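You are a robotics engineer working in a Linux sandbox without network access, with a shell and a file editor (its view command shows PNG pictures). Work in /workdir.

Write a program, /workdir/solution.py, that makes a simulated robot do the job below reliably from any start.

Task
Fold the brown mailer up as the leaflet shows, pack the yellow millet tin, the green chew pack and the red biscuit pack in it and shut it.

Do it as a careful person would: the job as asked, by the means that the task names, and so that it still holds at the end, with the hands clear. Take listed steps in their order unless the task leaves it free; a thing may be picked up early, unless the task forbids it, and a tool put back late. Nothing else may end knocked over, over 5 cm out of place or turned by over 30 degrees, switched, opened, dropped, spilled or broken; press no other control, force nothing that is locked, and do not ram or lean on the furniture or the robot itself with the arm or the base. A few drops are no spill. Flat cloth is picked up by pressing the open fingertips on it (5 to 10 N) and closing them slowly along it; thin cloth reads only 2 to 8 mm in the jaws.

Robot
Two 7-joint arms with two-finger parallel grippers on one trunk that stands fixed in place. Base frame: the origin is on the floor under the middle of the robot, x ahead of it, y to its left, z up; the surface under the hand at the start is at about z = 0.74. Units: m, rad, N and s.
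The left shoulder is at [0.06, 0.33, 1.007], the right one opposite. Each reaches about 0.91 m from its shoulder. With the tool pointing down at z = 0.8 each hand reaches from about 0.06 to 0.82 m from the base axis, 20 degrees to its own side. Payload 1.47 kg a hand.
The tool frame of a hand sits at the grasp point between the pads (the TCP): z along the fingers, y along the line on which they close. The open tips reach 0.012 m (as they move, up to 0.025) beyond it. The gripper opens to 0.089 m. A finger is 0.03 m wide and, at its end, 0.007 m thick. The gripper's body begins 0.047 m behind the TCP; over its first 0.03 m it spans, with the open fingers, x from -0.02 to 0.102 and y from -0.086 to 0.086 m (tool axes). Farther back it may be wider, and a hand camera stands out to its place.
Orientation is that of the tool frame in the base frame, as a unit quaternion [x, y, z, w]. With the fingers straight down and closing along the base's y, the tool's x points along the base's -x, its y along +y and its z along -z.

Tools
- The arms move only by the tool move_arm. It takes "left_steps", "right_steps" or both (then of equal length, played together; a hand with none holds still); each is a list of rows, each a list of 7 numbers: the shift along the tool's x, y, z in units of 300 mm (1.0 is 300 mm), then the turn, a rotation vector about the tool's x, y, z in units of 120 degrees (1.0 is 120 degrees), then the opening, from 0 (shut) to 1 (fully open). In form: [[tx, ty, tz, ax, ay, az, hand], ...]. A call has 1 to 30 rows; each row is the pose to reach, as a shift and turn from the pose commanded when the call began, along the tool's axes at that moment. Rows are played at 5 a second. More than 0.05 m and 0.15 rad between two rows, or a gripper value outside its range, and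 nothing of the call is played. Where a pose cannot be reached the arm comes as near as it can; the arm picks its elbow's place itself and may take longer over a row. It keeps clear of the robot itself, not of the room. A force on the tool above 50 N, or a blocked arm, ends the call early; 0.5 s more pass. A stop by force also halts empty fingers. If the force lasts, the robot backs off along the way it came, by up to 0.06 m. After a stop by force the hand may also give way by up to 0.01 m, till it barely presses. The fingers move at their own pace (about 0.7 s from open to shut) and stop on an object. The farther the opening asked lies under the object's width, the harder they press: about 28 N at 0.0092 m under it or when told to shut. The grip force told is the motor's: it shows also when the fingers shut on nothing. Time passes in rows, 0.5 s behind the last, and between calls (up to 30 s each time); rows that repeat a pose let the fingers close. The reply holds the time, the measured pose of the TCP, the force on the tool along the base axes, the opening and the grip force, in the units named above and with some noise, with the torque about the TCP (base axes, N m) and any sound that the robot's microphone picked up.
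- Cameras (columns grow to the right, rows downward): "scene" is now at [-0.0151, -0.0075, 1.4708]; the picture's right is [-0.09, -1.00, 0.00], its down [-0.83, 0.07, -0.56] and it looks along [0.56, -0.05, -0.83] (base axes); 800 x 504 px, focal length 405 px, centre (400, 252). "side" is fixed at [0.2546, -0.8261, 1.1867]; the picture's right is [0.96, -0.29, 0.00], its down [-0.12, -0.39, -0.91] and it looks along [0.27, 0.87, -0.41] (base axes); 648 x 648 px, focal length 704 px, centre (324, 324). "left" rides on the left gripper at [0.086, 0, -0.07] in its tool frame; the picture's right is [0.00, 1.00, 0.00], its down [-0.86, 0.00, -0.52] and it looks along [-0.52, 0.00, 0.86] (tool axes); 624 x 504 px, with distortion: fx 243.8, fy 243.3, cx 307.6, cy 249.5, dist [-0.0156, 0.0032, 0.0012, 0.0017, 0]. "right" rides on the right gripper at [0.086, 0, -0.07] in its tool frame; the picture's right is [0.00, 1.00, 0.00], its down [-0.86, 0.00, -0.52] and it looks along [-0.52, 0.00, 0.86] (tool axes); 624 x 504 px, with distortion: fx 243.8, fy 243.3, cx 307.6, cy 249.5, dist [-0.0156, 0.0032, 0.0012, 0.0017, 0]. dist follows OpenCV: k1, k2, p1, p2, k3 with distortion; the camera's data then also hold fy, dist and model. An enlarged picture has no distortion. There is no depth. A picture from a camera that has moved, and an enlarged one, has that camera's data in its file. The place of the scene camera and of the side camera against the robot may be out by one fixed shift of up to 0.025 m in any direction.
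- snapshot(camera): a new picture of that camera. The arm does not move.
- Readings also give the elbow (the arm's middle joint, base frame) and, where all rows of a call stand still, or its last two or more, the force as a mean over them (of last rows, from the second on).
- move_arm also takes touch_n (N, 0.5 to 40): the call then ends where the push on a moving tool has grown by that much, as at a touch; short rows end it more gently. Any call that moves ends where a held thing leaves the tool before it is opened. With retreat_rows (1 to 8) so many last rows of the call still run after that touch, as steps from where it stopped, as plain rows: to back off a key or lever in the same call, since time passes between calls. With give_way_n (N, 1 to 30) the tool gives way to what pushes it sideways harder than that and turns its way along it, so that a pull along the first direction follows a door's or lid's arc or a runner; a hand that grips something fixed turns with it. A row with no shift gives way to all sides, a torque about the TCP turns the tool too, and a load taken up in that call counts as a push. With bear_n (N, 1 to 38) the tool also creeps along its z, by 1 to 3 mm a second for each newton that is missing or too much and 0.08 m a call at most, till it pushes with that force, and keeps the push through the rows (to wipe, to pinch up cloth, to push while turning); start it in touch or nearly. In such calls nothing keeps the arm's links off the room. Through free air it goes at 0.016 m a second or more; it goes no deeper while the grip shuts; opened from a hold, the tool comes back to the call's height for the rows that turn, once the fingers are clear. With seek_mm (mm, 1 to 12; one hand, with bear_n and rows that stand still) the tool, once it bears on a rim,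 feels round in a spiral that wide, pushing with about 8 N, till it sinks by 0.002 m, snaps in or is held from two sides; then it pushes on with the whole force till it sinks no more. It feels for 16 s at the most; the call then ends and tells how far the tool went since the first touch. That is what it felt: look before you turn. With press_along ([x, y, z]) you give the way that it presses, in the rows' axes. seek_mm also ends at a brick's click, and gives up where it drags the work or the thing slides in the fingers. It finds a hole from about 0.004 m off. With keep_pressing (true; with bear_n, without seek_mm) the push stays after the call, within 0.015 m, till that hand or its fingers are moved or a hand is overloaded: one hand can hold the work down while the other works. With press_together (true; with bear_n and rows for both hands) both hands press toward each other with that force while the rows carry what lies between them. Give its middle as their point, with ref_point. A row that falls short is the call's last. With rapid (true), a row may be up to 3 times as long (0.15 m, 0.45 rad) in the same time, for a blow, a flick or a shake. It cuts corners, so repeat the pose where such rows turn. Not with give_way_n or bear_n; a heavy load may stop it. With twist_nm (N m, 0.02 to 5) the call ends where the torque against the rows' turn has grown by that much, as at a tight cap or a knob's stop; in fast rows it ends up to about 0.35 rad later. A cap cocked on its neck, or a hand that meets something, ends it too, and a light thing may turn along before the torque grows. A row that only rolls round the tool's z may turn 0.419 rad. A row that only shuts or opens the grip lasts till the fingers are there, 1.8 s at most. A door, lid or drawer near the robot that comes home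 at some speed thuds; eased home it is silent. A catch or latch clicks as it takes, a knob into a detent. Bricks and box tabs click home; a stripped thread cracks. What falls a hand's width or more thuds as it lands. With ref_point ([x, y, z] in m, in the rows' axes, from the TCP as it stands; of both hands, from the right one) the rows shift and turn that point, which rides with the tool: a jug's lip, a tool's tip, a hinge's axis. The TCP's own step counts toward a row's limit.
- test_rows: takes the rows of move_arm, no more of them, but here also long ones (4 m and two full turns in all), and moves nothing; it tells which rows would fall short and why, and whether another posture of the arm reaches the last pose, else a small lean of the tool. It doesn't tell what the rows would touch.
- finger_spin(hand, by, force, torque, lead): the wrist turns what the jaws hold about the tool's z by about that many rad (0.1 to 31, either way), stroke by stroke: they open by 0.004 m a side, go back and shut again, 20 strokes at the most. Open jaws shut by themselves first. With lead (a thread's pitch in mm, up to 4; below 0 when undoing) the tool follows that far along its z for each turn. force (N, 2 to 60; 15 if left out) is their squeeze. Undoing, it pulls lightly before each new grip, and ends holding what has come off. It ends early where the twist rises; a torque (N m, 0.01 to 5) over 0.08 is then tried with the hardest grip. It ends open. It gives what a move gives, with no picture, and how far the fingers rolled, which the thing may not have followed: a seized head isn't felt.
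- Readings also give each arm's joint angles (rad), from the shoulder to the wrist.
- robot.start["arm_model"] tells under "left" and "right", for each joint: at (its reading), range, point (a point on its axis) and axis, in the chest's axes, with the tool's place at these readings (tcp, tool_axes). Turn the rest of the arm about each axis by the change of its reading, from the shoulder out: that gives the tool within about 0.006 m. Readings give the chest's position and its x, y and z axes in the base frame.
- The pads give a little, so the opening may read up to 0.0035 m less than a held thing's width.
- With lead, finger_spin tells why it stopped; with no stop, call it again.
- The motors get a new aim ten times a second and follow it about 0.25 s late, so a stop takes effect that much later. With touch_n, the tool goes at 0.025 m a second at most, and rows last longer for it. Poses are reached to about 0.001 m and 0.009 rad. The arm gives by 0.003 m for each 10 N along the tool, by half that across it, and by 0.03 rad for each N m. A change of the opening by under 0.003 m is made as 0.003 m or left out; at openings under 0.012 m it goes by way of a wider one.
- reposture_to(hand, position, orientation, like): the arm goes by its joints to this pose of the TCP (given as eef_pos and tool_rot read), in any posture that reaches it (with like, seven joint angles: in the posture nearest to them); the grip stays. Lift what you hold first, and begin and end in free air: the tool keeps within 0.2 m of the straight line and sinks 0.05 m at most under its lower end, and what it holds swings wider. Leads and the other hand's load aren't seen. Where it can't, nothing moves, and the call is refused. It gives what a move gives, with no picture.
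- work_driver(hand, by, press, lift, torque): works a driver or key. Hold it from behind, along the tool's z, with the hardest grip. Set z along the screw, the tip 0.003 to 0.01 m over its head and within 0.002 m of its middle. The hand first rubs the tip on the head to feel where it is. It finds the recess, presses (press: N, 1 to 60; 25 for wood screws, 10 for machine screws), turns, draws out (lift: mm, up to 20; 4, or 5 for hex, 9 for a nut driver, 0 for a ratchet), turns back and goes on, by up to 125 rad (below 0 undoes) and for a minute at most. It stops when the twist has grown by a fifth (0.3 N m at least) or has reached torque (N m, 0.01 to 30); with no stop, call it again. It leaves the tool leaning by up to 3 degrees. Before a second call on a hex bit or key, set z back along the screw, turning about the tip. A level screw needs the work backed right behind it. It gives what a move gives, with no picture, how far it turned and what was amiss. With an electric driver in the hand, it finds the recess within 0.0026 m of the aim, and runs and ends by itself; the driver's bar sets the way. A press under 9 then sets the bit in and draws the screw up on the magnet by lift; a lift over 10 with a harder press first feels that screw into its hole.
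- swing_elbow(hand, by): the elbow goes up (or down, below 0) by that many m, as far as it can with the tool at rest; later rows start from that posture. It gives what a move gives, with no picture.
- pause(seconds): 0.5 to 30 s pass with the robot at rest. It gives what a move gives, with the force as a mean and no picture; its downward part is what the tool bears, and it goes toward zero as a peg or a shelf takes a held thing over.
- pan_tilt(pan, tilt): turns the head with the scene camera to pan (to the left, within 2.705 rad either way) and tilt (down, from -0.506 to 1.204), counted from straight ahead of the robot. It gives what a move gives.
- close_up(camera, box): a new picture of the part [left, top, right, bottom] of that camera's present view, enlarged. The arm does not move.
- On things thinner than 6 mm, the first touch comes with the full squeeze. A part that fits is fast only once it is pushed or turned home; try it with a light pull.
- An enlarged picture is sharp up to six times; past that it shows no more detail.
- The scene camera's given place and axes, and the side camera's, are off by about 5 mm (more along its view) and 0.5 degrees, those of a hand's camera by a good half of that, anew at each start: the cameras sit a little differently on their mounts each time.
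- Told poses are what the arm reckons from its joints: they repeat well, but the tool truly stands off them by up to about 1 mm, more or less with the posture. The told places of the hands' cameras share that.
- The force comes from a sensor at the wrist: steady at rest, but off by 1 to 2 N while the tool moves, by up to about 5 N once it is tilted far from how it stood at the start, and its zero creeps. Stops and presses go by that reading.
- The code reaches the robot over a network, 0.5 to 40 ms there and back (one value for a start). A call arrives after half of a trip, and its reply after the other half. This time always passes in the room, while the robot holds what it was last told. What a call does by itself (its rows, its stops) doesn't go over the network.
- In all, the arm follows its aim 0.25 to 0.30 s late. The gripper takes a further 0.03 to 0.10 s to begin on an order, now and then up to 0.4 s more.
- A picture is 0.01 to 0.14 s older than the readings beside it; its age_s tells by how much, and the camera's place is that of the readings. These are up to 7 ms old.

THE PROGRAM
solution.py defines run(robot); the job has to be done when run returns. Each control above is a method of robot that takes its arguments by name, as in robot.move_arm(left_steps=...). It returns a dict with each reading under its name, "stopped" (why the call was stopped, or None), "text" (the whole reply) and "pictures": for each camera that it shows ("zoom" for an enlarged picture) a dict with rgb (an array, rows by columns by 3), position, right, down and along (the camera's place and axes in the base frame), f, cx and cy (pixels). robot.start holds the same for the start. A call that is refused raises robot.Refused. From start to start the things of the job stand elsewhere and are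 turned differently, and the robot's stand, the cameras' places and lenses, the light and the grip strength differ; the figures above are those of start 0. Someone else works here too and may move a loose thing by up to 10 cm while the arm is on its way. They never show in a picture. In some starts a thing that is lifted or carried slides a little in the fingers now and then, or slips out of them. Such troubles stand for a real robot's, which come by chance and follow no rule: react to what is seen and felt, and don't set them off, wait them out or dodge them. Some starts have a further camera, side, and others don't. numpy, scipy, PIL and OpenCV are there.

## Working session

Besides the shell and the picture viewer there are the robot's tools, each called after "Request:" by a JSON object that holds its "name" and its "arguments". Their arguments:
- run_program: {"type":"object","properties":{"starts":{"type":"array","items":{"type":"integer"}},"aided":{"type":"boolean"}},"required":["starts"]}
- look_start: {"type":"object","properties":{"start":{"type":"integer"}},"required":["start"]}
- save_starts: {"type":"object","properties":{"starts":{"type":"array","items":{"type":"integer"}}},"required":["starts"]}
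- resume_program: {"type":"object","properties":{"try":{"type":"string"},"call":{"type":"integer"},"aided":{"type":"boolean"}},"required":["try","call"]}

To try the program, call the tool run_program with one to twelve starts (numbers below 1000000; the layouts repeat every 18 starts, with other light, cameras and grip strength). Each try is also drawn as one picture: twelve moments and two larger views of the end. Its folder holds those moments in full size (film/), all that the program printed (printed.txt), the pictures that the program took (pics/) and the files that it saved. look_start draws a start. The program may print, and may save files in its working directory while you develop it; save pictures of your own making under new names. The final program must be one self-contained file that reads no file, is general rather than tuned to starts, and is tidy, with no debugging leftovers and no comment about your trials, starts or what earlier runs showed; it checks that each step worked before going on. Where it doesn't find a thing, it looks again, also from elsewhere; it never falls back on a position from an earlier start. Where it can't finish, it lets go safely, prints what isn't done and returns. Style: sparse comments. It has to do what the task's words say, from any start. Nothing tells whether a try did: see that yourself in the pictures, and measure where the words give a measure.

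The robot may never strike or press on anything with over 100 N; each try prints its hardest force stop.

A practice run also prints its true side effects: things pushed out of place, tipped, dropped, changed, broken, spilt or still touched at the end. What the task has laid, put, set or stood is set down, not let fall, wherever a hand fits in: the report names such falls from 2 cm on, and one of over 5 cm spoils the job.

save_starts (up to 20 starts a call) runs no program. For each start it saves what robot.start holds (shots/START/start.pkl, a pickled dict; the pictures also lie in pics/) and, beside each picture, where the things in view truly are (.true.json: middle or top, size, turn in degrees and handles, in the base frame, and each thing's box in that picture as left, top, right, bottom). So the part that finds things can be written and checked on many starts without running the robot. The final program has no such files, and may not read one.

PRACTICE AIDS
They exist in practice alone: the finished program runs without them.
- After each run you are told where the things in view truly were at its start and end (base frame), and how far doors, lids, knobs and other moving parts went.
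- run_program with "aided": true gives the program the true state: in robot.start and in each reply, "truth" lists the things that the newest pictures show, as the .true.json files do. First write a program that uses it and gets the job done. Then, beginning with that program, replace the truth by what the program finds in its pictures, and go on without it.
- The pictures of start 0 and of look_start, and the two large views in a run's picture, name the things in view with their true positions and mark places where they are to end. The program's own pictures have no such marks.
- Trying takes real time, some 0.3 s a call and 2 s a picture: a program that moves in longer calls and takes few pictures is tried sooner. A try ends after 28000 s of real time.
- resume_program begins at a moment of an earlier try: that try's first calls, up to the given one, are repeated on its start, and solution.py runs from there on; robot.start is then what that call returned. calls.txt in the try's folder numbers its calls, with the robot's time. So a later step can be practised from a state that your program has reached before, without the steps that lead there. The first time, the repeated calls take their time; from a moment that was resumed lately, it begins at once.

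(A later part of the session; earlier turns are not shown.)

```bash
cd /workdir; cat src/40_view.py src/45_sight.py
```

```text
class View:
    """One picture and its camera. `mend` is the turn and shift that correct the camera's given place."""

    def __init__(self, picture, mend=(np.eye(3), 0.0)):
        self.rgb, self.f, self.centre = picture["rgb"], picture["f"], vec(picture["cx"], picture["cy"]) - 0.5
        if "dist" in picture:
            lens, plain = ([[self.f, 0, self.centre[0]], [0, fy, self.centre[1]], [0, 0, 1]] for fy in (picture["fy"], self.f))
            self.rgb = cv2.undistort(self.rgb, vec(*lens), vec(*picture["dist"]), None, vec(*plain))
        self.place = mend[0] @ (1000.0 * vec(*picture["position"])) + mend[1]
        self.axes = np.array([picture[k] for k in ("right", "down", "along")]) @ mend[0].T
        self.hidden = np.zeros(self.rgb.shape[:2], np.uint8)
        self.tint = self.card = self.slope = None

    def depth(self, points):
        return (points - self.place) @ self.axes[2]

    def project(self, points):
        v = (points - self.place) @ self.axes.T
        return self.centre + self.f * v[..., :2] / np.maximum(v[..., 2:], 1.0)

    def ground(self, pixels=None, height=0.0):
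        """Where the rays of these pixels, or of all, meet a level plane over the table."""
        if pixels is None:
            pixels = np.stack(np.indices(self.hidden.shape)[::-1], -1)
        rays = (pixels - self.centre) / self.f @ self.axes[:2] + self.axes[2]
        return self.place + rays * (TABLE + height - self.place[2]) / np.minimum(rays[..., 2:], -1e-3)

    def sample(self, image, points, border=cv2.BORDER_CONSTANT):
        u, v = np.moveaxis(self.project(points).astype(np.float32), -1, 0)
        return cv2.remap(image, u, v, cv2.INTER_LINEAR, borderMode=border)

    def patch(self, image, xs, ys):
        """An image of this view laid out on a grid on the table."""
        x, y = np.meshgrid(xs, ys, indexing="ij")
        return self.sample(image, np.dstack([x, y, np.full(x.shape, TABLE)]))

    def hide(self, balls):
        for *centre, radius in balls:
            if self.depth(centre) > radius:
                spot = np.clip(self.project(centre), -9000, 9000).astype(int).tolist()
                cv2.circle(self.hidden, spot, int(self.f * radius / self.depth(centre)), 1, -1)

    def table_edge(self):
        """The near edge of the table, where the picture steps up in blue."""
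        xs = np.arange(180.0, 480.0)
        blue = self.patch(self.rgb[..., 2].astype(np.float32), xs, np.arange(-450, 450, 4))
        return xs[5 + np.median(blue[4:] - blue[:-4], axis=1).argmax()]

    def sort_pixels(self, edge):
        """Set `tint`, the log colour against the grey of the table; `card`, which is 1 for card, -1 for
        none and 0 for unknown; and `slope`, the gradient of the brightness within the card."""
        log = np.log(cv2.GaussianBlur(self.rgb.astype(np.float32), (0, 0), 1.0) + 4.0)
        x, y, _ = np.moveaxis(self.ground(), -1, 0)
        light, warmth = log.mean(2), log[..., 0] - log[..., 2]
        known = (self.hidden == 0) & (x > edge) & (abs(y) < 520)
        table = known & (x < edge + 450) & (light > np.percentile(light, 30))
        if table.sum() < 2000:
            raise Failed("the table is not in view")
        table &= abs(warmth - np.percentile(warmth[table], 20)) < 0.1
        self.tint = log - np.median(log[table], axis=0)
        brown = np.clip((cv2.dilate(self.tint[..., 0] - self.tint[..., 2], np.ones((3, 3))) - 0.33) / 0.2, -1, 1)
        self.card = brown * (known & (self.tint.mean(2) > -1.9))
        within = cv2.erode((known & (self.card >= 0)).astype(np.uint8), np.ones((9, 9)))
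        self.slope = np.dstack(np.gradient(light)[::-1]) * within[..., None]

    def footprint(self, good, edge, base=0.0):
        """The outline of one of the goods that stands at this height, or None if it is not seen."""
        red, green, blue = np.moveaxis(self.tint, -1, 0)
        mask = (good.colour(red - green, green - blue) & (self.tint.max(2) > -2.0)).astype(np.uint8)
        mask = cv2.morphologyEx(mask, cv2.MORPH_OPEN, np.ones((3, 3)))
        blobs = []
        for contour in cv2.findContours(mask, cv2.RETR_EXTERNAL, cv2.CHAIN_APPROX_SIMPLE)[0]:
            points = self.ground(contour[:, 0], base + good.painted[1])[:, :2]
            area, middle = cv2.contourArea(points.astype(np.float32)), points.mean(0)
            if area > 60 and edge - 10 < middle[0] < edge + 620 and abs(middle[1]) < 640:
                blobs.append((area, middle, contour[:, 0]))
        for _, middle, _ in sorted(blobs, key=lambda blob: -blob[0])[:3]:
            pixels = np.vstack([p for _, m, p in blobs if np.linalg.norm(m - middle) < 0.7 * good.size[0]])
            low, high = (cv2.convexHull(self.ground(pixels, base + h)[:, :2].astype(np.float32)) for h in good.painted)
            area, outline = cv2.intersectConvexConvex(low, high)
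            if 0.25 < area / np.prod(good.size) < 1.7:
                return outline[:, 0]
        return None

    def disc(self, radius, edge, height):
        """The outline of a plain grey disc, which is all that shows of a tin lying upside down."""
        grid = np.dstack(np.meshgrid(np.arange(edge + 20, edge + 450, 3.0), np.arange(-560.0, 560.0, 3.0), [TABLE + height]))
        tint = np.where(self.hidden[..., None], np.nan, self.tint)
        tint[[0, -1]] = tint[:, [0, -1]] = np.nan
        sample = partial(self.sample, tint, border=cv2.BORDER_REPLICATE)
        middle, ring = sample(grid), [rz(a)[0] for a in range(0, 360, 15)]
        inner, outer = (np.array([np.abs(sample(grid + r * u) - middle).max(2) for u in ring]) for r in (radius - 6, radius + 2))
        grey = (np.ptp(middle, axis=2) < 0.35) & (middle.mean(2) > -1.6)
        share = grey * ((inner < 0.13) & (outer > inner + 0.12)).mean(0)
        best = grid.reshape(-1, 3)[share.argmax()]
        self.share = share.max(), best  # dev
        if share.max() < 0.68:
            return None
        best = grid[(share > share.max() - 0.1) & (np.linalg.norm(grid - best, axis=2) < 10)].mean(0)
        return np.float32([(best + radius * u)[:2] for u in ring])

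    def spot(self, good, edge, base=0.0, fallen=False):
        """The middle of one of the goods and the direction of its long side."""
        outline = self.footprint(good, edge, base)
        if outline is None and fallen and good.round:
            outline = self.disc(good.size[0] / 2, edge, base + THICK)
        if outline is None:
            return None
        (x, y), (a, b), yaw = cv2.minAreaRect(outline)
        return x, y, 0.0 if good.round else yaw + 90.0 * (b > a)


class Match:
    """How well the mailer in some state fits a view. A state has x, y, yaw, the fold angles and `near`,
    by which the camera is nearer than given."""

    PLACE = ("x", "y", "yaw")
    STEP = {"yaw": 0.4, "near": 3.0}
    SLABS = {name: np.array([(x, y, z) for z in (0, 2 * HALF) for x, y in p[3]]) for name, p in PANELS.items()}

    def __init__(self, view, before):
        self.view, self.before = view, before
        self.ray = self.frame(before).world(MIDDLE) - view.place
        self.pixel = np.linalg.norm(self.ray) / view.f
        self.ray /= np.linalg.norm(self.ray)

    @staticmethod
    def frame(state):
        return Frame(state["x"], state["y"], state["yaw"])

    def outlines(self, state):
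        frame, nearer = self.frame(state), state.get("near", 0.0) * self.ray
        return {name: self.view.project(frame.world(self.SLABS[name] @ rot.T + shift) - nearer)
                for name, (rot, shift) in placements(state).items()}

    def shape(self, outlines):
        mask = np.zeros_like(self.view.hidden)
        for outline in outlines.values():
            cv2.fillConvexPoly(mask, cv2.convexHull(np.clip(16 * outline, -2e5, 2e5).astype(np.int32)), 1, shift=4)
        return mask

    def rim(self, outline):
        """The length of a panel's outline, less its hinge, along which the picture has an edge."""
        corner = (outline[:len(outline) // 2] + outline[len(outline) // 2:]) / 2
        side = np.diff(corner, axis=0)
        u, v = (corner[:-1] + np.linspace(0.03, 0.97, 24)[:, None, None] * side).astype(np.float32).T
        slope = cv2.remap(self.view.slope, u, v, cv2.INTER_LINEAR)
        across = np.abs(slope[..., 0] * side[:, 1:] - slope[..., 1] * side[:, :1])
        return np.minimum(10.0 * across, self.pixel * np.linalg.norm(side, axis=1)[:, None]).mean(1).sum()

    def score(self, state, hinges=()):
        """Card covered less table covered, in square mm. Edges of these panels add to it and changes cost a little."""
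        outlines = self.outlines(state)
        mask = self.shape(outlines)
        total = cv2.mean(self.view.card, mask)[0] * cv2.countNonZero(mask) * self.pixel ** 2
        return total + sum(4.0 * self.rim(outlines[h]) - 1.5 * abs(state[h] - self.before[h]) for h in hinges)

    def best(self, states, hinges=()):
        return max(states, key=lambda s: self.score(s, hinges))

    def climb(self, state, keys, strides):
        hinges = [k for k in keys if k in PANELS]
        top = self.score(state, hinges)
        for stride in strides:
            better = True
            while better:
                better = False
                for key, sign in product(keys, (1, -1)):
                    trial = {**state, key: state.get(key, 0.0) + sign * stride * self.STEP.get(key, 1.0)}
                    score = self.score(trial, hinges)
                    if score > top + 1:
                        state, top, better = trial, score, True
        return state

    def refine(self, state, hinges):
        for strides in ((16, 8, 4), (4, 2, 1), (1, 0.5, 0.25)):
            for hinge in hinges:
                state = self.best([state] + [{**state, hinge: a} for a in range(0, 99, 3)], [hinge])
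            state = self.climb(state, self.PLACE, strides)
        return state

    def guesses(self, edge):
        """Rough places of the mailer, for when it is not where it was."""
        points = self.view.ground(np.argwhere(self.view.card > 0)[:, ::-1], 10)
        points = points[points[:, 0] < edge + 520]
        if len(points) < 200:
            return []
        middle = np.average(points, 0, self.view.depth(points) ** 3)
        reach = 180 if self.before["back"] < 20 else 50
        states = [{**self.before, "yaw": yaw, **dict(zip("xy", middle - rz(yaw) @ MIDDLE))}
                  for yaw in self.before["yaw"] + np.arange(-reach, reach, 10)]
        return [self.climb(state, self.PLACE, (32, 16, 8)) for state in sorted(states, key=self.score)[-4:]]

    def agreement(self, state):
        """The lesser of the share of card under the shape and the share of table round it."""
        mask = self.shape(self.outlines(state))
        size = int(30 / self.pixel)
        inside, ring = self.view.card[mask > 0], self.view.card[cv2.dilate(mask, np.ones((size, size))) > mask]
        if (inside > 0).sum() * self.pixel ** 2 < 9000:
            return 0.0
        return min((inside > 0).sum() / (inside != 0).sum(), (ring < 0).sum() / max((ring != 0).sum(), 1))

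    def fit(self, hinges, edge):
        state = self.refine(self.before, hinges)
        if self.agreement(state) < 0.88:
            starts = [self.climb(self.before, self.PLACE, (16, 8)), *self.guesses(edge)]
            state = self.best([state] + [self.refine(start, hinges) for start in starts], hinges)
        return state


class Moves:
    """Ways through the free air. All are planned for the right hand and mirrored for the left."""

    PARK = (250, 0, 230)
    CLEAR = (430, -110, 290)

    def __init__(self, rig):
        self.rig = rig
        self.state = {**dict.fromkeys(PANELS, 0.0), "x": 500.0, "y": 0.0, "yaw": -90.0}
        self.berth = None

    @property
    def frame(self):
        return Match.frame(self.state)

    @frame.setter
    def frame(self, frame):
        self.state.update(x=frame.origin[0], y=frame.origin[1], yaw=frame.yaw)

    def end(self, side):
        return self.rig.hands[side], self.frame.of(side)

    def home(self, side):
        return self.rig.hands[side], Frame(450, 0, side=side)

    def park(self, side, cam=None):
        hand, home = self.home(side)
        p = hand.at(home)
        aside = pose(self.PARK, np.clip(p[3], -360, -120 if np.hypot(*p[4:6]) > 5 else -90), opening=p[6])
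        goal = pose(self.PARK, aside[3] if cam is None else cam, opening=p[6])
        if np.abs(p - goal).max() < 2:
            return
        hand.go(home, moved(p, dz=max(0, 170 - p[2])), aside, step=45)
        if hand.twisted():
            # The hand swings wide while the wrist turns over.
            with suppress(Failed):
                hand.go(home, moved(aside, 140, -45, 50), step=45)
            hand.unwind(home, moved(goal, 140, -45, 50))
            hand.go(home, goal, step=45)
        else:
            hand.unwind(home, goal)

    def stand_clear(self):
        """Draw both hands out of the scene camera's view of the table."""
        for side in NAME:
            hand, home = self.home(side)
            if np.abs(hand.at(home)[:3] - self.CLEAR).max() > 2:
                self.park(side, -200)
                hand.go(home, pose(self.CLEAR, -200, opening=hand.aim[6]), step=45)

    def reach(self, side, goal, height=170.0, frame=None):
        """Come to a pose from above, having turned the wrist well off to the hand's own side."""
        hand, f = self.rig.hands[side], frame or self.frame.of(side)
        if abs(goal[3] - hand.at(f)[3]) > 45:
            self.park(side, goal[3])
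        p = hand.at(f)
        hand.go(f, moved(p, dz=max(0, height - p[2])), moved(goal, dz=max(0, height - goal[2])), goal, settle=2)
        hand.tare()


class Sight(Moves):
    """Finds the mailer and the goods. The scene camera is corrected by a hand camera and by the grips."""

    def __init__(self, rig):
        super().__init__(rig)
        self.mend = np.eye(3), np.zeros(3)
        self.edge = self.backdrop = self.clutter = None
        self.fixed, self.goods, self.packing, self.fallen = {}, {}, {}, set()

    def snapshot(self, camera):
        return self.rig.robot.snapshot(camera=camera)["pictures"][camera]

    def scene(self, at):
        """The scene camera's view, enlarged round a place."""
        middle, half = self.backdrop.project(at), vec(324, 270) * self.backdrop.f / self.backdrop.depth(at)
        size = self.backdrop.hidden.shape[::-1]
        middle = np.clip(middle, 0, size)
        box = np.clip([middle - half, middle + half], 0, size).astype(int).ravel().tolist()
        view = View(self.rig.robot.close_up(camera="scene", box=box)["pictures"]["zoom"], self.mend)
        for hand in self.rig.hands.values():
            view.hide(hand.balls())
        if self.clutter is not None:
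            view.hidden |= self.backdrop.sample(self.clutter, view.ground()) > 0.5
        view.sort_pixels(self.edge)
        return view

    def hand_view(self, hand):
        view = View(self.snapshot(hand.name))
        view.sort_pixels(self.edge + 20)
        return view

    def from_above(self, x, y, headings):
        side = RIGHT if y < 0 else LEFT
        hand, f = self.rig.hands[side], Frame(min(x, 580), y, side=side)
        self.park(side, headings[0])
        views = []
        for cam in headings:
            hand.go(f, pose(rz(cam) @ vec(30, 0, 260), cam, opening=SPAN), step=45, settle=3)
            views.append(self.hand_view(hand))
        self.stand_clear()
        return views

    def views(self, at):
        """A place, and then the whole table from ever more sides."""
        yield self.scene(at)
        self.stand_clear()
        places = [vec(self.edge + 240, y, TABLE) for y in (-330, 330, 0)]
        for place in places:
            yield self.scene(place)
        for place in places:
            yield from self.from_above(*place[:2], (-90, -210))

    def correct(self, seen, true, nearer=0.0):
        spin = rz(true.yaw - seen.yaw)
        self.mend = spin @ self.mend[0], spin @ (self.mend[1] + nearer - seen.origin) + true.origin
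        self.frame = true

    def set_backdrop(self, picture):
        self.backdrop = View(picture, self.mend)
        self.edge = self.backdrop.table_edge()
        self.backdrop.sort_pixels(self.edge)

    def survey(self):
        """Find the flat blank. Two views of it by a hand camera, half a turn apart so that their errors
        cancel, tell how far off the scene camera is."""
        def sharp(view):
            match = Match(view, self.state)
            state = match.climb(match.fit((), self.edge), (*Match.PLACE, "near"), (4, 2, 1, 0.5, 0.25))
            return {**state, "near": 0.0}, state.get("near", 0.0) * match.ray, match.agreement(state)

        self.stand_clear()
        for pan in (0.0, 0.0, 0.3, -0.3, 0.0):
            self.rig.robot.pan_tilt(pan=pan, tilt=0.95)
            self.set_backdrop(self.snapshot("scene"))
            self.state = Match(self.backdrop, self.state).fit((), self.edge)
            middle = self.frame.world(MIDDLE)
            self.state, nearer, fit = sharp(self.scene(middle))
            if fit < 0.85:
                continue
            close = [sharp(view) for view in self.from_above(*middle[:2], (-150, -330))]
            picture = self.snapshot("scene")
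            after = sharp(self.scene(middle))[0]
            self.note(f"survey {fit:.2f} {[round(c[2], 2) for c in close]} {nearer} {[c[1] for c in close]}")  # dev
            if min(c[2] for c in close) > 0.8 and max(abs(after[k] - self.state[k]) for k in Match.PLACE) < 2:
                self.correct(self.frame, Frame(*(np.mean([c[0][k] for c in close]) for k in Match.PLACE)), nearer)
                self.set_backdrop(picture)
                match = Match(self.backdrop, self.state)
                blank = cv2.dilate(match.shape(match.outlines(self.state)), np.ones((9, 9)))
                self.clutter = cv2.dilate(np.float32(self.backdrop.card > blank), np.ones((5, 5)))
                return
        raise Failed("the flat mailer is not to be seen")

    def look(self, *hinges, still=False):
        """Find the mailer anew, and the angles of these hinges. With `still` the hands stay where they are."""
        self.state.update(self.fixed)
        hinges = [hinge for hinge in hinges if hinge not in self.fixed]
        at = self.frame.world((0, 50, 50))
        for view in [self.scene(at)] if still else self.views(at):
            match = Match(view, self.state)
            state = match.fit(hinges, self.edge)
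            self.saw(match, state, hinges)  # dev
            if match.agreement(state) > 0.75:
                self.state = state
                return
        raise Failed("the mailer is not to be seen")

    def confirm(self, *hinges, pinned=None, within=14):
        """Look again once a hand holds the mailer. A grip sets its turn, and its place along the pinned
        axis, more truly than the camera can tell."""
        planned = self.frame
        self.look(*hinges, still=True)
        off = planned.local(self.frame.origin)
        if np.abs(off).max() > within or abs(wrap(self.frame.yaw - planned.yaw)) > 6:
            raise Failed("the mailer has moved")
        if pinned is not None and abs(off[pinned]) < 6:
            off[pinned] = 0.0
            self.correct(self.frame, Frame(*planned.world(off)[:2], planned.yaw))

    def find(self, name, hand=None):
        at = vec(*self.goods.get(name, (self.edge + 240, 0))[:2], TABLE)
        for view in chain([self.hand_view(hand)] if hand else [], self.views(at)):
            found = view.spot(GOODS[name], self.edge, 0.0, name in self.fallen)
            self.found(name, found, view)  # dev
            if found:
                self.goods[name] = found
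                return found
        raise Failed(f"the {name} is not to be seen")

    def held_off(self, hand, f):
        """How far along y the thing in an upright hand sits from the middle of the fingers, told by its near end."""
        tip, good = hand.felt(f), GOODS[hand.load]
        outline = self.hand_view(hand).footprint(good, self.edge, tip[2] - 5)
        if outline is None:
            return 0.0
        off = f.local(np.pad(outline, ((0, 0), (0, 1))))[:, 1].min() + good.size[0] / 2 - tip[1]
        self.held(hand, f, off)  # dev
        return off if 6 < abs(off) < 45 else 0.0

    def contents(self, hand):
        """The goods that a hand sees in the box, with their places in the mailer's frame."""
        view = self.hand_view(hand)
        box = Match.frame(Match(view, self.state).climb(self.state, Match.PLACE, (4, 2, 1, 0.5)))
        self.note(f"box off {self.frame.local(box.origin)} {box.yaw - self.frame.yaw:.1f}")  # dev
        spots = {name: view.spot(good, self.edge, 2 * HALF, name in self.fallen) for name, good in GOODS.items()}
        spots = {name: (*box.local(vec(*s[:2], 0))[:2], s[2] - box.yaw) for name, s in spots.items() if s}
        self.inside(spots, view)  # dev
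        return {name: s for name, s in spots.items() if abs(s[0]) < 90 and abs(s[1]) < 55}

    def bare(self, x, y):
        around = np.arange(-55, 56, 5)
        warmth = self.backdrop.tint[..., 0] - self.backdrop.tint[..., 2]
        return np.abs(self.backdrop.patch(warmth, x + around, y + around)).max() < 0.3
```

```bash
cd /workdir; cat src/50_grips.py src/60_fold.py
```

```text
class Grips(Sight):
    """Ways to hold the mailer."""

    DRAG_SPOTS = [((135, 0), (-135, 0)), ((0, -92), (0, 262)), ((0, -92), (0, 190)),
                  ((120, -87), (-113, 182)), ((-120, -87), (113, 182))]

    def hold(self, side, x, y, force=18.0, lean=(25, 0), cam=-360, opening=0.0, z=2 * HALF, height=170.0):
        hand, f = self.end(side)
        spot = against((x, y, z), UP, cam, lean, opening)
        self.reach(side, moved(spot, dz=12), height)
        hand.go(f, moved(spot, dz=-0.3 * force), step=5, settle=1)
        hand.bear(f, force * UP)

    def let_go(self, side):
        hand, f = self.end(side)
        hand.go(f, moved(hand.felt(f), dz=1, opening=hand.aim[6]), moved(hand.felt(f), dz=15, opening=hand.aim[6]), step=6)

    @staticmethod
    def on_front(angle, cam):
        return pose(Crease((42, -56.3, HALF), (0, -1, 0)).at(angle, 34), cam, ((angle - 90) / 3, angle - 90))

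    def pinch(self, side, above, astride, closed):
        """Come down over a wall and shut the fingers on it."""
        hand, f = self.end(side)
        self.reach(side, above)
        if not hand.go(f, astride, step=5, touch_n=6):
            raise Failed("a finger came down on the card")
        hand.go(f, moved(closed, opening=12), closed, step=4, settle=3)
        self.note(f"pinch w={hand.width():.1f}")  # dev
        if not 1.5 < hand.width() < 12:
            raise Failed("the fingers missed the wall")

    def grip_front(self, side, cam):
        """Take the front wall between the fingers, which stands it upright."""
        out = 33 * cos(np.clip(self.state["front"], 45, 90))
        above = pose((42, -56.3 - out, 80), cam, opening=40 + out)
        self.pinch(side, above, moved(above, dz=-44), self.on_front(90, cam))
        self.state["front"] = 90.0

    def pinch_end(self, side):
        """Take both ears at one end, or the finished side wall, between the fingers."""
        above = pose((96, 0, 80), -90, opening=44)
        self.pinch(side, above, moved(above, dz=-50), pose((95, 0, 30), -90))
        self.state.update({("front ear", side): 90.0, ("back ear", side): 90.0})

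    def release(self, side, opening=30.0):
        hand, f = self.end(side)
        p = hand.felt(f)
        hand.go(f, moved(p, opening=hand.aim[6]), moved(p, opening=opening), settle=2)
        hand.go(f, moved(p, *-60 * attitude(*p[3:6])[:, 2], opening=opening), step=15)

    def bring(self, side, cam):
        """Take the mailer by its front wall and slide it to the place where it is worked on."""
        hand, f = self.end(side)
        self.grip_front(side, cam)
        self.frame = self.berth
        hand.go(self.frame.of(side), hand.at(f), step=10, settle=1)

    def recentre(self):
        if self.berth is None or self.state["front"] < 25 or self.state["lid"] > 22:
            return
        off = self.berth.local(self.frame.origin)
        if np.linalg.norm(off) > 35 or abs(wrap(self.frame.yaw - self.berth.yaw)) > 10:
            side = RIGHT if off[0] > 0 else LEFT
            self.note("recentre")  # dev
            self.park(-side, -270)
            self.bring(side, -360)
            self.release(side)
            self.park(side, -270)
            self.look("back", "front")

    def drag(self, shift, spin):
        """Slide and turn the flat blank under one finger of each hand, on two panels far apart."""
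        before = self.frame

        def blank(t):
            yaw = before.yaw + t * spin
            return Frame(*((before.world(MIDDLE) - rz(yaw) @ MIDDLE)[:2] + t * shift), yaw)

        def stage(t, pair, side=RIGHT):
            right, left = blank(t).world([(*p, 0) for p in pair])[:, :2]
            return Frame(*(right + left) / 2, np.degrees(np.arctan2(*(right - left)[::-1])), side)

        def awkward(pair):
            x, y, _ = np.array([blank(t).world([(*p, 0) for p in pair]) for t in (0, 1)]).T
            beyond = max(0, self.edge + 25 - x.min(), np.hypot(x - 60, y + [[330], [-330]]).max() - 690)
            return abs(stage(0.5, pair).yaw + 90) + 3 * beyond

        pair = min((pair[::order] for pair in self.DRAG_SPOTS for order in (1, -1)), key=awkward)
        spot = against((np.hypot(*np.subtract(*pair)) / 2, 0, 2 * HALF), UP, -270, (15, 0))
        frames = {hand: stage(0, pair, side) for side, hand in self.rig.hands.items()}
        for hand in frames:
            if hand.aim[2] > TABLE + 60:
                self.park(hand.side, -270)
        self.rig.move({h: [f.to_base(moved(spot, dz=dz)) for dz in (40, 12)] for h, f in frames.items()}, settle=2)
        for hand in frames:
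            hand.tare()
        self.rig.move({h: [f.to_base(moved(spot, dz=-2.5))] for h, f in frames.items()}, step=5, settle=1)
        for hand, f in frames.items():
            hand.bear(f, 5.5 * UP, 3)
        way = {h: [stage(t, pair, h.side).to_base(h.at(f)) for t in np.linspace(0, 1, 7)] for h, f in frames.items()}
        self.rig.move(way, step=12, settle=1, touch_n=35)
        self.frame = blank(0.8)
        self.note(f"dragged {pair} {stage(0.5, pair).yaw + 90:.0f} by {shift} {spin:.0f}")  # dev
        self.rig.move({h: [moved(h.aim, dz=6), moved(h.aim, dz=40)] for h in frames}, step=15)


class Folds(Grips):
    def engage(self, hand, f, out, preload, on_table):
        """Creep against a cut edge until it pushes back, with the tip kept on the table if it stands there."""
        for _ in range(14):
            force = hand.force(f)
            lack = preload + 0.8 * on_table - force @ out
            if abs(lack) < 0.8:
                return
            sink = np.clip(0.4 * (force[2] - 2.5), -1.5, 1.0) - 0.2 * lack / preload if on_table else 0.0
            stride = 3.5 if lack > preload - 0.5 else 2.0
            hand.go(f, moved(hand.at(f), *(sink * UP - np.clip(0.6 * lack, -2, stride) * out)), step=2, settle=1)
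        if hand.force(f) @ out < preload / 2:
            raise Failed("found no edge to lift")

    def carry(self, hand, f, crease, radius, angles, preload, lean=0.0):
        """Lead the engaged edge round its crease. False if it slipped off the finger."""
        for a0, a1 in zip(angles, angles[1:]):
            start = moved(hand.at(f), *-crease.at(a0, radius))
            way = [moved(start, *crease.at(a, radius - 0.3)) for a in np.linspace(a0, a1, 5)[1:]]
            for p, a in zip(way, np.linspace(a0, a1, 5)[1:]):
                p[4] += np.interp(a, (50, 90), (0, lean)) - np.interp(a0, (50, 90), (0, lean))
            hand.go(f, *way, step=10, settle=1)
            force = hand.force(f)
            self.note(f"carry {a1} rad={force @ crease.along(a1):.1f} tan={force @ crease.outward(a1):.1f}")  # dev
            if a1 < 70 and np.linalg.norm(force) < 0.7:
                hand.go(f, moved(hand.at(f), *(25 * crease.away + 5 * UP)), step=8)
                return False
            lack = preload * np.interp(a1, (30, 60), (1.0, 0.4)) - force @ crease.along(a1)
            if a1 < 60 and abs(lack) > 0.8:
                hand.go(f, moved(hand.at(f), *-np.clip(0.4 * lack, -2, 1.5) * crease.along(a1)))
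        return True

    def ease_off(self, hand, f, crease, radius, a0, a1):
        start = moved(hand.at(f), *-crease.at(a0, radius))
        way = [moved(start, *crease.at(a, radius)) for a in np.linspace(a0, a1, 6)[1:]]
        hand.go(f, *way, moved(way[-1], *25 * crease.along(min(a1, 30))), step=12)

    def lift_front(self, side):
        """Hook up the front wall where it overhangs the table."""
        hand, f = self.end(side)
        crease = Crease((50, -56.3, HALF), (0, -1, 0))
        self.reach(side, pose((50, -148, 15), -270, (0, -12)))
        hand.go(f, pose((50, -146, -8), -270, (0, -12)), pose((50, -139, -8), -270, (0, -12)), step=6, settle=2)
        self.engage(hand, f, crease.away, 5.5, False)
        if not self.carry(hand, f, crease, 66, (0, 8, 16, 26, 38, 55, 92), 5.5):
            raise Failed("the front wall slipped off the finger")
        self.ease_off(hand, f, crease, 66, 92, 40)

    def lift_back(self, side):
        """Raise the lid and back wall by the edge of a wing. Friction on the cut edge lifts them just far
        enough to stay off the table; then the finger takes them from lower down."""
        hand, f = self.end(side)
        crease, radius, out = Crease((110, 56.3, HALF), (0, 1, 0)), 161.9, rz(-19) @ vec(0, 1, 0)

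        def beside(gap, z):
            return pose(crease.at(0, radius + gap) + FINGER * out + (z - HALF) * UP, -379)

        self.reach(side, beside(12, 14))
        for preload in (6, 7, 8, 8, 9):
            hand.go(f, beside(6.5, 10), beside(6.5, -1), step=4, settle=2)
            self.engage(hand, f, out, preload, True)
            lifted = self.carry(hand, f, crease, radius, (0, 1, 2.5, 6, 14, 25, 38), preload)
            if lifted:
                self.ease_off(hand, f, crease, radius, 38, 10)
            hand.go(f, beside(20, 14), beside(18, 3.5), step=8, settle=2)
            hand.tare()
            self.note("rest")  # dev
            if lifted:
                break
        hand.go(f, beside(8, 3.5), step=4, settle=1)
        self.engage(hand, f, out, 3.0, False)
        if not self.carry(hand, f, crease, radius, (9, 17, 27, 38, 50, 65, 85, 105), 4.0, 12.0):
            raise Failed("the lid slipped off the finger")
        self.ease_off(hand, f, crease, radius, 105, 45)

    @staticmethod
    def overfold(hand, f, way):
        """Push a wall on far past upright, so that it springs back to nearly upright."""
        for p in way:
            hand.go(f, p, step=4, settle=1)
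            if np.linalg.norm(hand.force(f)) > 11:
                break

    def crease_back(self, side):
        """Swing the lid over by its wing, then move in to push on the back wall itself."""
        hand, f = self.end(side)

        def finger(a, x=55.0, r=56.0):
            crease = Crease((x, 56.3, HALF), (0, 1, 0))
            lean = np.interp(a, (110, 122, 147), (0, 15, 5))
            return pose(crease.at(a, r, HALF) + FINGER * crease.away, -360, (12, lean))

        first = self.state["back"] - 8
        self.reach(side, finger(first, 112, 183), 260)
        hand.go(f, *(finger(a, 112, 148) for a in np.linspace(first, 122, 18)), step=14)
        self.note("122")  # dev
        hand.go(f, finger(124, r=145), finger(126), finger(135), step=12, settle=1)
        self.overfold(hand, f, map(finger, (142, 148, 153, 157)))
        self.note("over")  # dev
        hand.go(f, finger(135), finger(122), finger(120, r=145),
                *(finger(a, 112, 148) for a in np.linspace(118, 66, 8)), finger(66, 112, 183), step=14)
        self.note("free")  # dev

    def crease_front(self, side):
        """Follow the top edge with the back of the finger, and from upright on push with its tip."""
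        hand, f = self.end(side)
        crease = Crease((-35, -56.3, HALF), (0, -1, 0))

        def edge(a, gap=0.0):
            return pose(crease.at(a, 66, HALF) + (13 + gap) * crease.away - 16 * UP, -360, (12, 0))

        def finger(a, r=56.0):
            return pose(crease.at(a, r, HALF) + FINGER * crease.away, -360, (12, 0))

        first = self.state["front"] - 10
        self.reach(side, edge(first, 20))
        hand.go(f, *map(edge, np.linspace(first, 90, 11)), *map(finger, np.linspace(92, 135, 9)), step=7, settle=1)
        self.note("122")  # dev
        self.overfold(hand, f, map(finger, (142, 148, 153)))
        self.note("over")  # dev
        hand.go(f, *map(finger, np.linspace(135, 66, 10)), finger(66, 91), step=14)
        self.note("free")  # dev

    def sweep(self, side, finger, behind, top):
        """Fold a small panel inward with the side of a finger, the hand lying out to the side."""
        hand, f = self.end(side)
        start = moved(finger(0), dy=behind)
        self.reach(side, moved(start, 60, 0, 15))
        hand.go(f, start, step=15)
        self.note("at")  # dev
        hand.go(f, *(finger(a) for a in np.linspace(0, 90, 10)), step=10)
        self.note("90")  # dev
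        hand.go(f, *(finger(a) for a in np.linspace(90, top, 10)), step=8, settle=1)
        self.note("top")  # dev
        hand.go(f, *(finger(a) for a in np.linspace(top, 72, 8)), moved(finger(72), 50, 0, 25), step=12)
        self.note("free")  # dev

    def fold_ear(self, side, sense):
        """An ear is first pushed low down and far out, since else its wall gives way in its stead."""
        def finger(a):
            wall = np.interp(a, (0, 40, 90, 168), (78, 86, 86, 70)) if sense > 0 else 90
            hinge = (95, sense * (56.3 + 31 * cos(wall)), HALF + 31 * sin(wall))
            crease = Crease(hinge, (1, 0, 0), (0, -sense * sin(wall), cos(wall)))
            return crease.push(a, 47, -270, (np.interp(a, (40, 90), (55, 60)), 0))

        self.sweep(side, finger, 25 * sense, 168)

    def erect(self, side):
        """Press on the top edges of both ears and close the fingers, which draws both long walls upright."""
        hand, f = self.end(side)
        self.reach(side, pose((98, 0, 84), -360, (0, -2), 84))
        for y, z, opening in ((0, 62, 84), (-1, 57, 76), (-2, 53, 68), (-3, 49, 62)):
            hand.go(f, pose((98, y, z), -360, (0, -2), opening), step=3, settle=1)
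            self.note(f"erect {opening} z={hand.felt(f)[2]:.1f}")  # dev

    def curled(self, side):
        """Whether a side wall that is not locked has been rolled before and has sprung back."""
        return self.state["outer", side] > 35

    def roll(self, side):
        """Stand the outer wall up and turn the inner wall over it with one finger while the other backs it."""
        hand, f = self.end(side)
        holder, g = self.end(-side)
        outer = Crease((98.3, 6, HALF), (1, 0, 0))
        top, inner = Crease((98.3, 6, 67.55), UP, (-1, 0, 0)), Crease((91.7, 6, 67.55), UP, (-1, 0, 0))

        def finger(crease, a, r, out, opening):
            return against(crease.at(a, r, HALF), crease.outward(a), -270, (out, -35), opening, -1)

        def backed(a):
            out, opening = np.interp(a, (90, 150), (20, 0)), 50.0
            for _ in range(4):
                p = finger(inner, a, np.interp(a, (90, 150), (46, 44)), out, opening)
                opening += 100.2 - (p[:3] + attitude(*p[3:6]) @ vec(0, opening / 2, 0))[0]
            return moved(p, dy=np.interp(a, (90, 150), (0, 14)))

        wide = backed(90)[6]

        def over(a):
            return finger(top, a, 52.6, 20, wide) if a < 90 else backed(a)

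        def under(a):
            lean = np.interp(a, (30, 90), (40, 20)), np.interp(a, (15, 70), (0, -35))
            opening = np.interp(a, (35, 80), (0, wide))
            return pose(outer.at(a, 119, HALF), -270, lean, opening, (0, -opening / 2 - FINGER, 0))

        def astride(a):
            return against(outer.at(a, 50, HALF), outer.outward(a), -270, (50, np.interp(a, (50, 90), (0, -25))), SPAN, 1)

        if self.curled(side):
            self.reach(side, moved(astride(36), 55, 0, 40))
            hand.go(f, *(astride(a) for a in np.linspace(36, 90, 7)), step=8)
            self.note("upright")  # dev
            hand.go(f, over(90), step=8)
            self.note("astride")  # dev
        else:
            self.reach(side, moved(under(5), 45, 0, 5))
            held = holder.at(g)
            holder.go(g, moved(held, dz=10) + vec(0, 0, 0, 0, 4.5, 0, 0), step=4, settle=1)
            hand.go(f, under(5), step=10)
            holder.go(g, moved(held, dz=-2), step=4, settle=1)
            self.note("under")  # dev
            self.confirm(("outer", side), within=7)
            self.frame = f
            hand.go(f, *(under(a) for a in np.linspace(5, 90, 18)), step=12, settle=1)
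            self.note("outer")  # dev
            hand.go(f, *(over(a) for a in np.linspace(0, 90, 11)), step=8, settle=1)
            self.note("top")  # dev
        hand.go(f, *(over(a) for a in np.linspace(90, 150, 12)), step=6)
        self.note(f"150 w={hand.width():.1f}")  # dev

    def seat(self, side):
        """Pinch the rolled wall low down and press on it with the palm until its tabs click. The slots take
        them only within a millimetre, so the fingers work the inner wall to and fro under a light push."""
        hand, f = self.end(side)
        heard = self.rig.clicks

        def astride(opening, z=29.0):
            return pose((100.2 - max(opening, 9.8) / 2, 20, z), -270, (0, -35), opening)

        for _ in range(4):
            way = np.linspace(hand.width() + 2, 12, 6)
            hand.go(f, *(astride(o, z) for o, z in zip(way, np.linspace(26, 29, 6))), astride(0), step=3, settle=3)
            self.note(f"pinch w={hand.width():.1f}")  # dev
            if hand.width() < 11:
                break
        else:
            raise Failed("the inner wall does not go down")
        if hand.width() < 7:
            raise Failed("the side wall did not come up")
        hand.go(f, moved(astride(0), opening=14), settle=3)
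        hand.tare()
        hand.go(f, moved(hand.at(f), dz=-9), step=4, settle=1)
        for force in (8, 8, 16, 5, 12, 36):
            hand.bear(f, force * UP, 4)
            self.note(f"pressed z={hand.felt(f)[2]:.1f}")  # dev
            if self.rig.clicks > heard:
                break
            for opening in (0, 14):
                hand.go(f, moved(hand.at(f), opening=opening), settle=3)
        hand.bear(f, 24 * UP, 3)
        if self.rig.clicks > heard:
            self.fixed.update({(part, side): 90.0 for part in ("outer", "top", "inner", "front ear", "back ear")})
        self.release(side)
        self.note("released")  # dev

    def tamp(self, side):
        """The wall that was rolled first can go fully home only once the long walls are upright."""
        self.hold(side, 94.5, -8, 25, (0, 0), -90, z=69, height=0)
        self.note("tamped")  # dev
        self.let_go(side)
```

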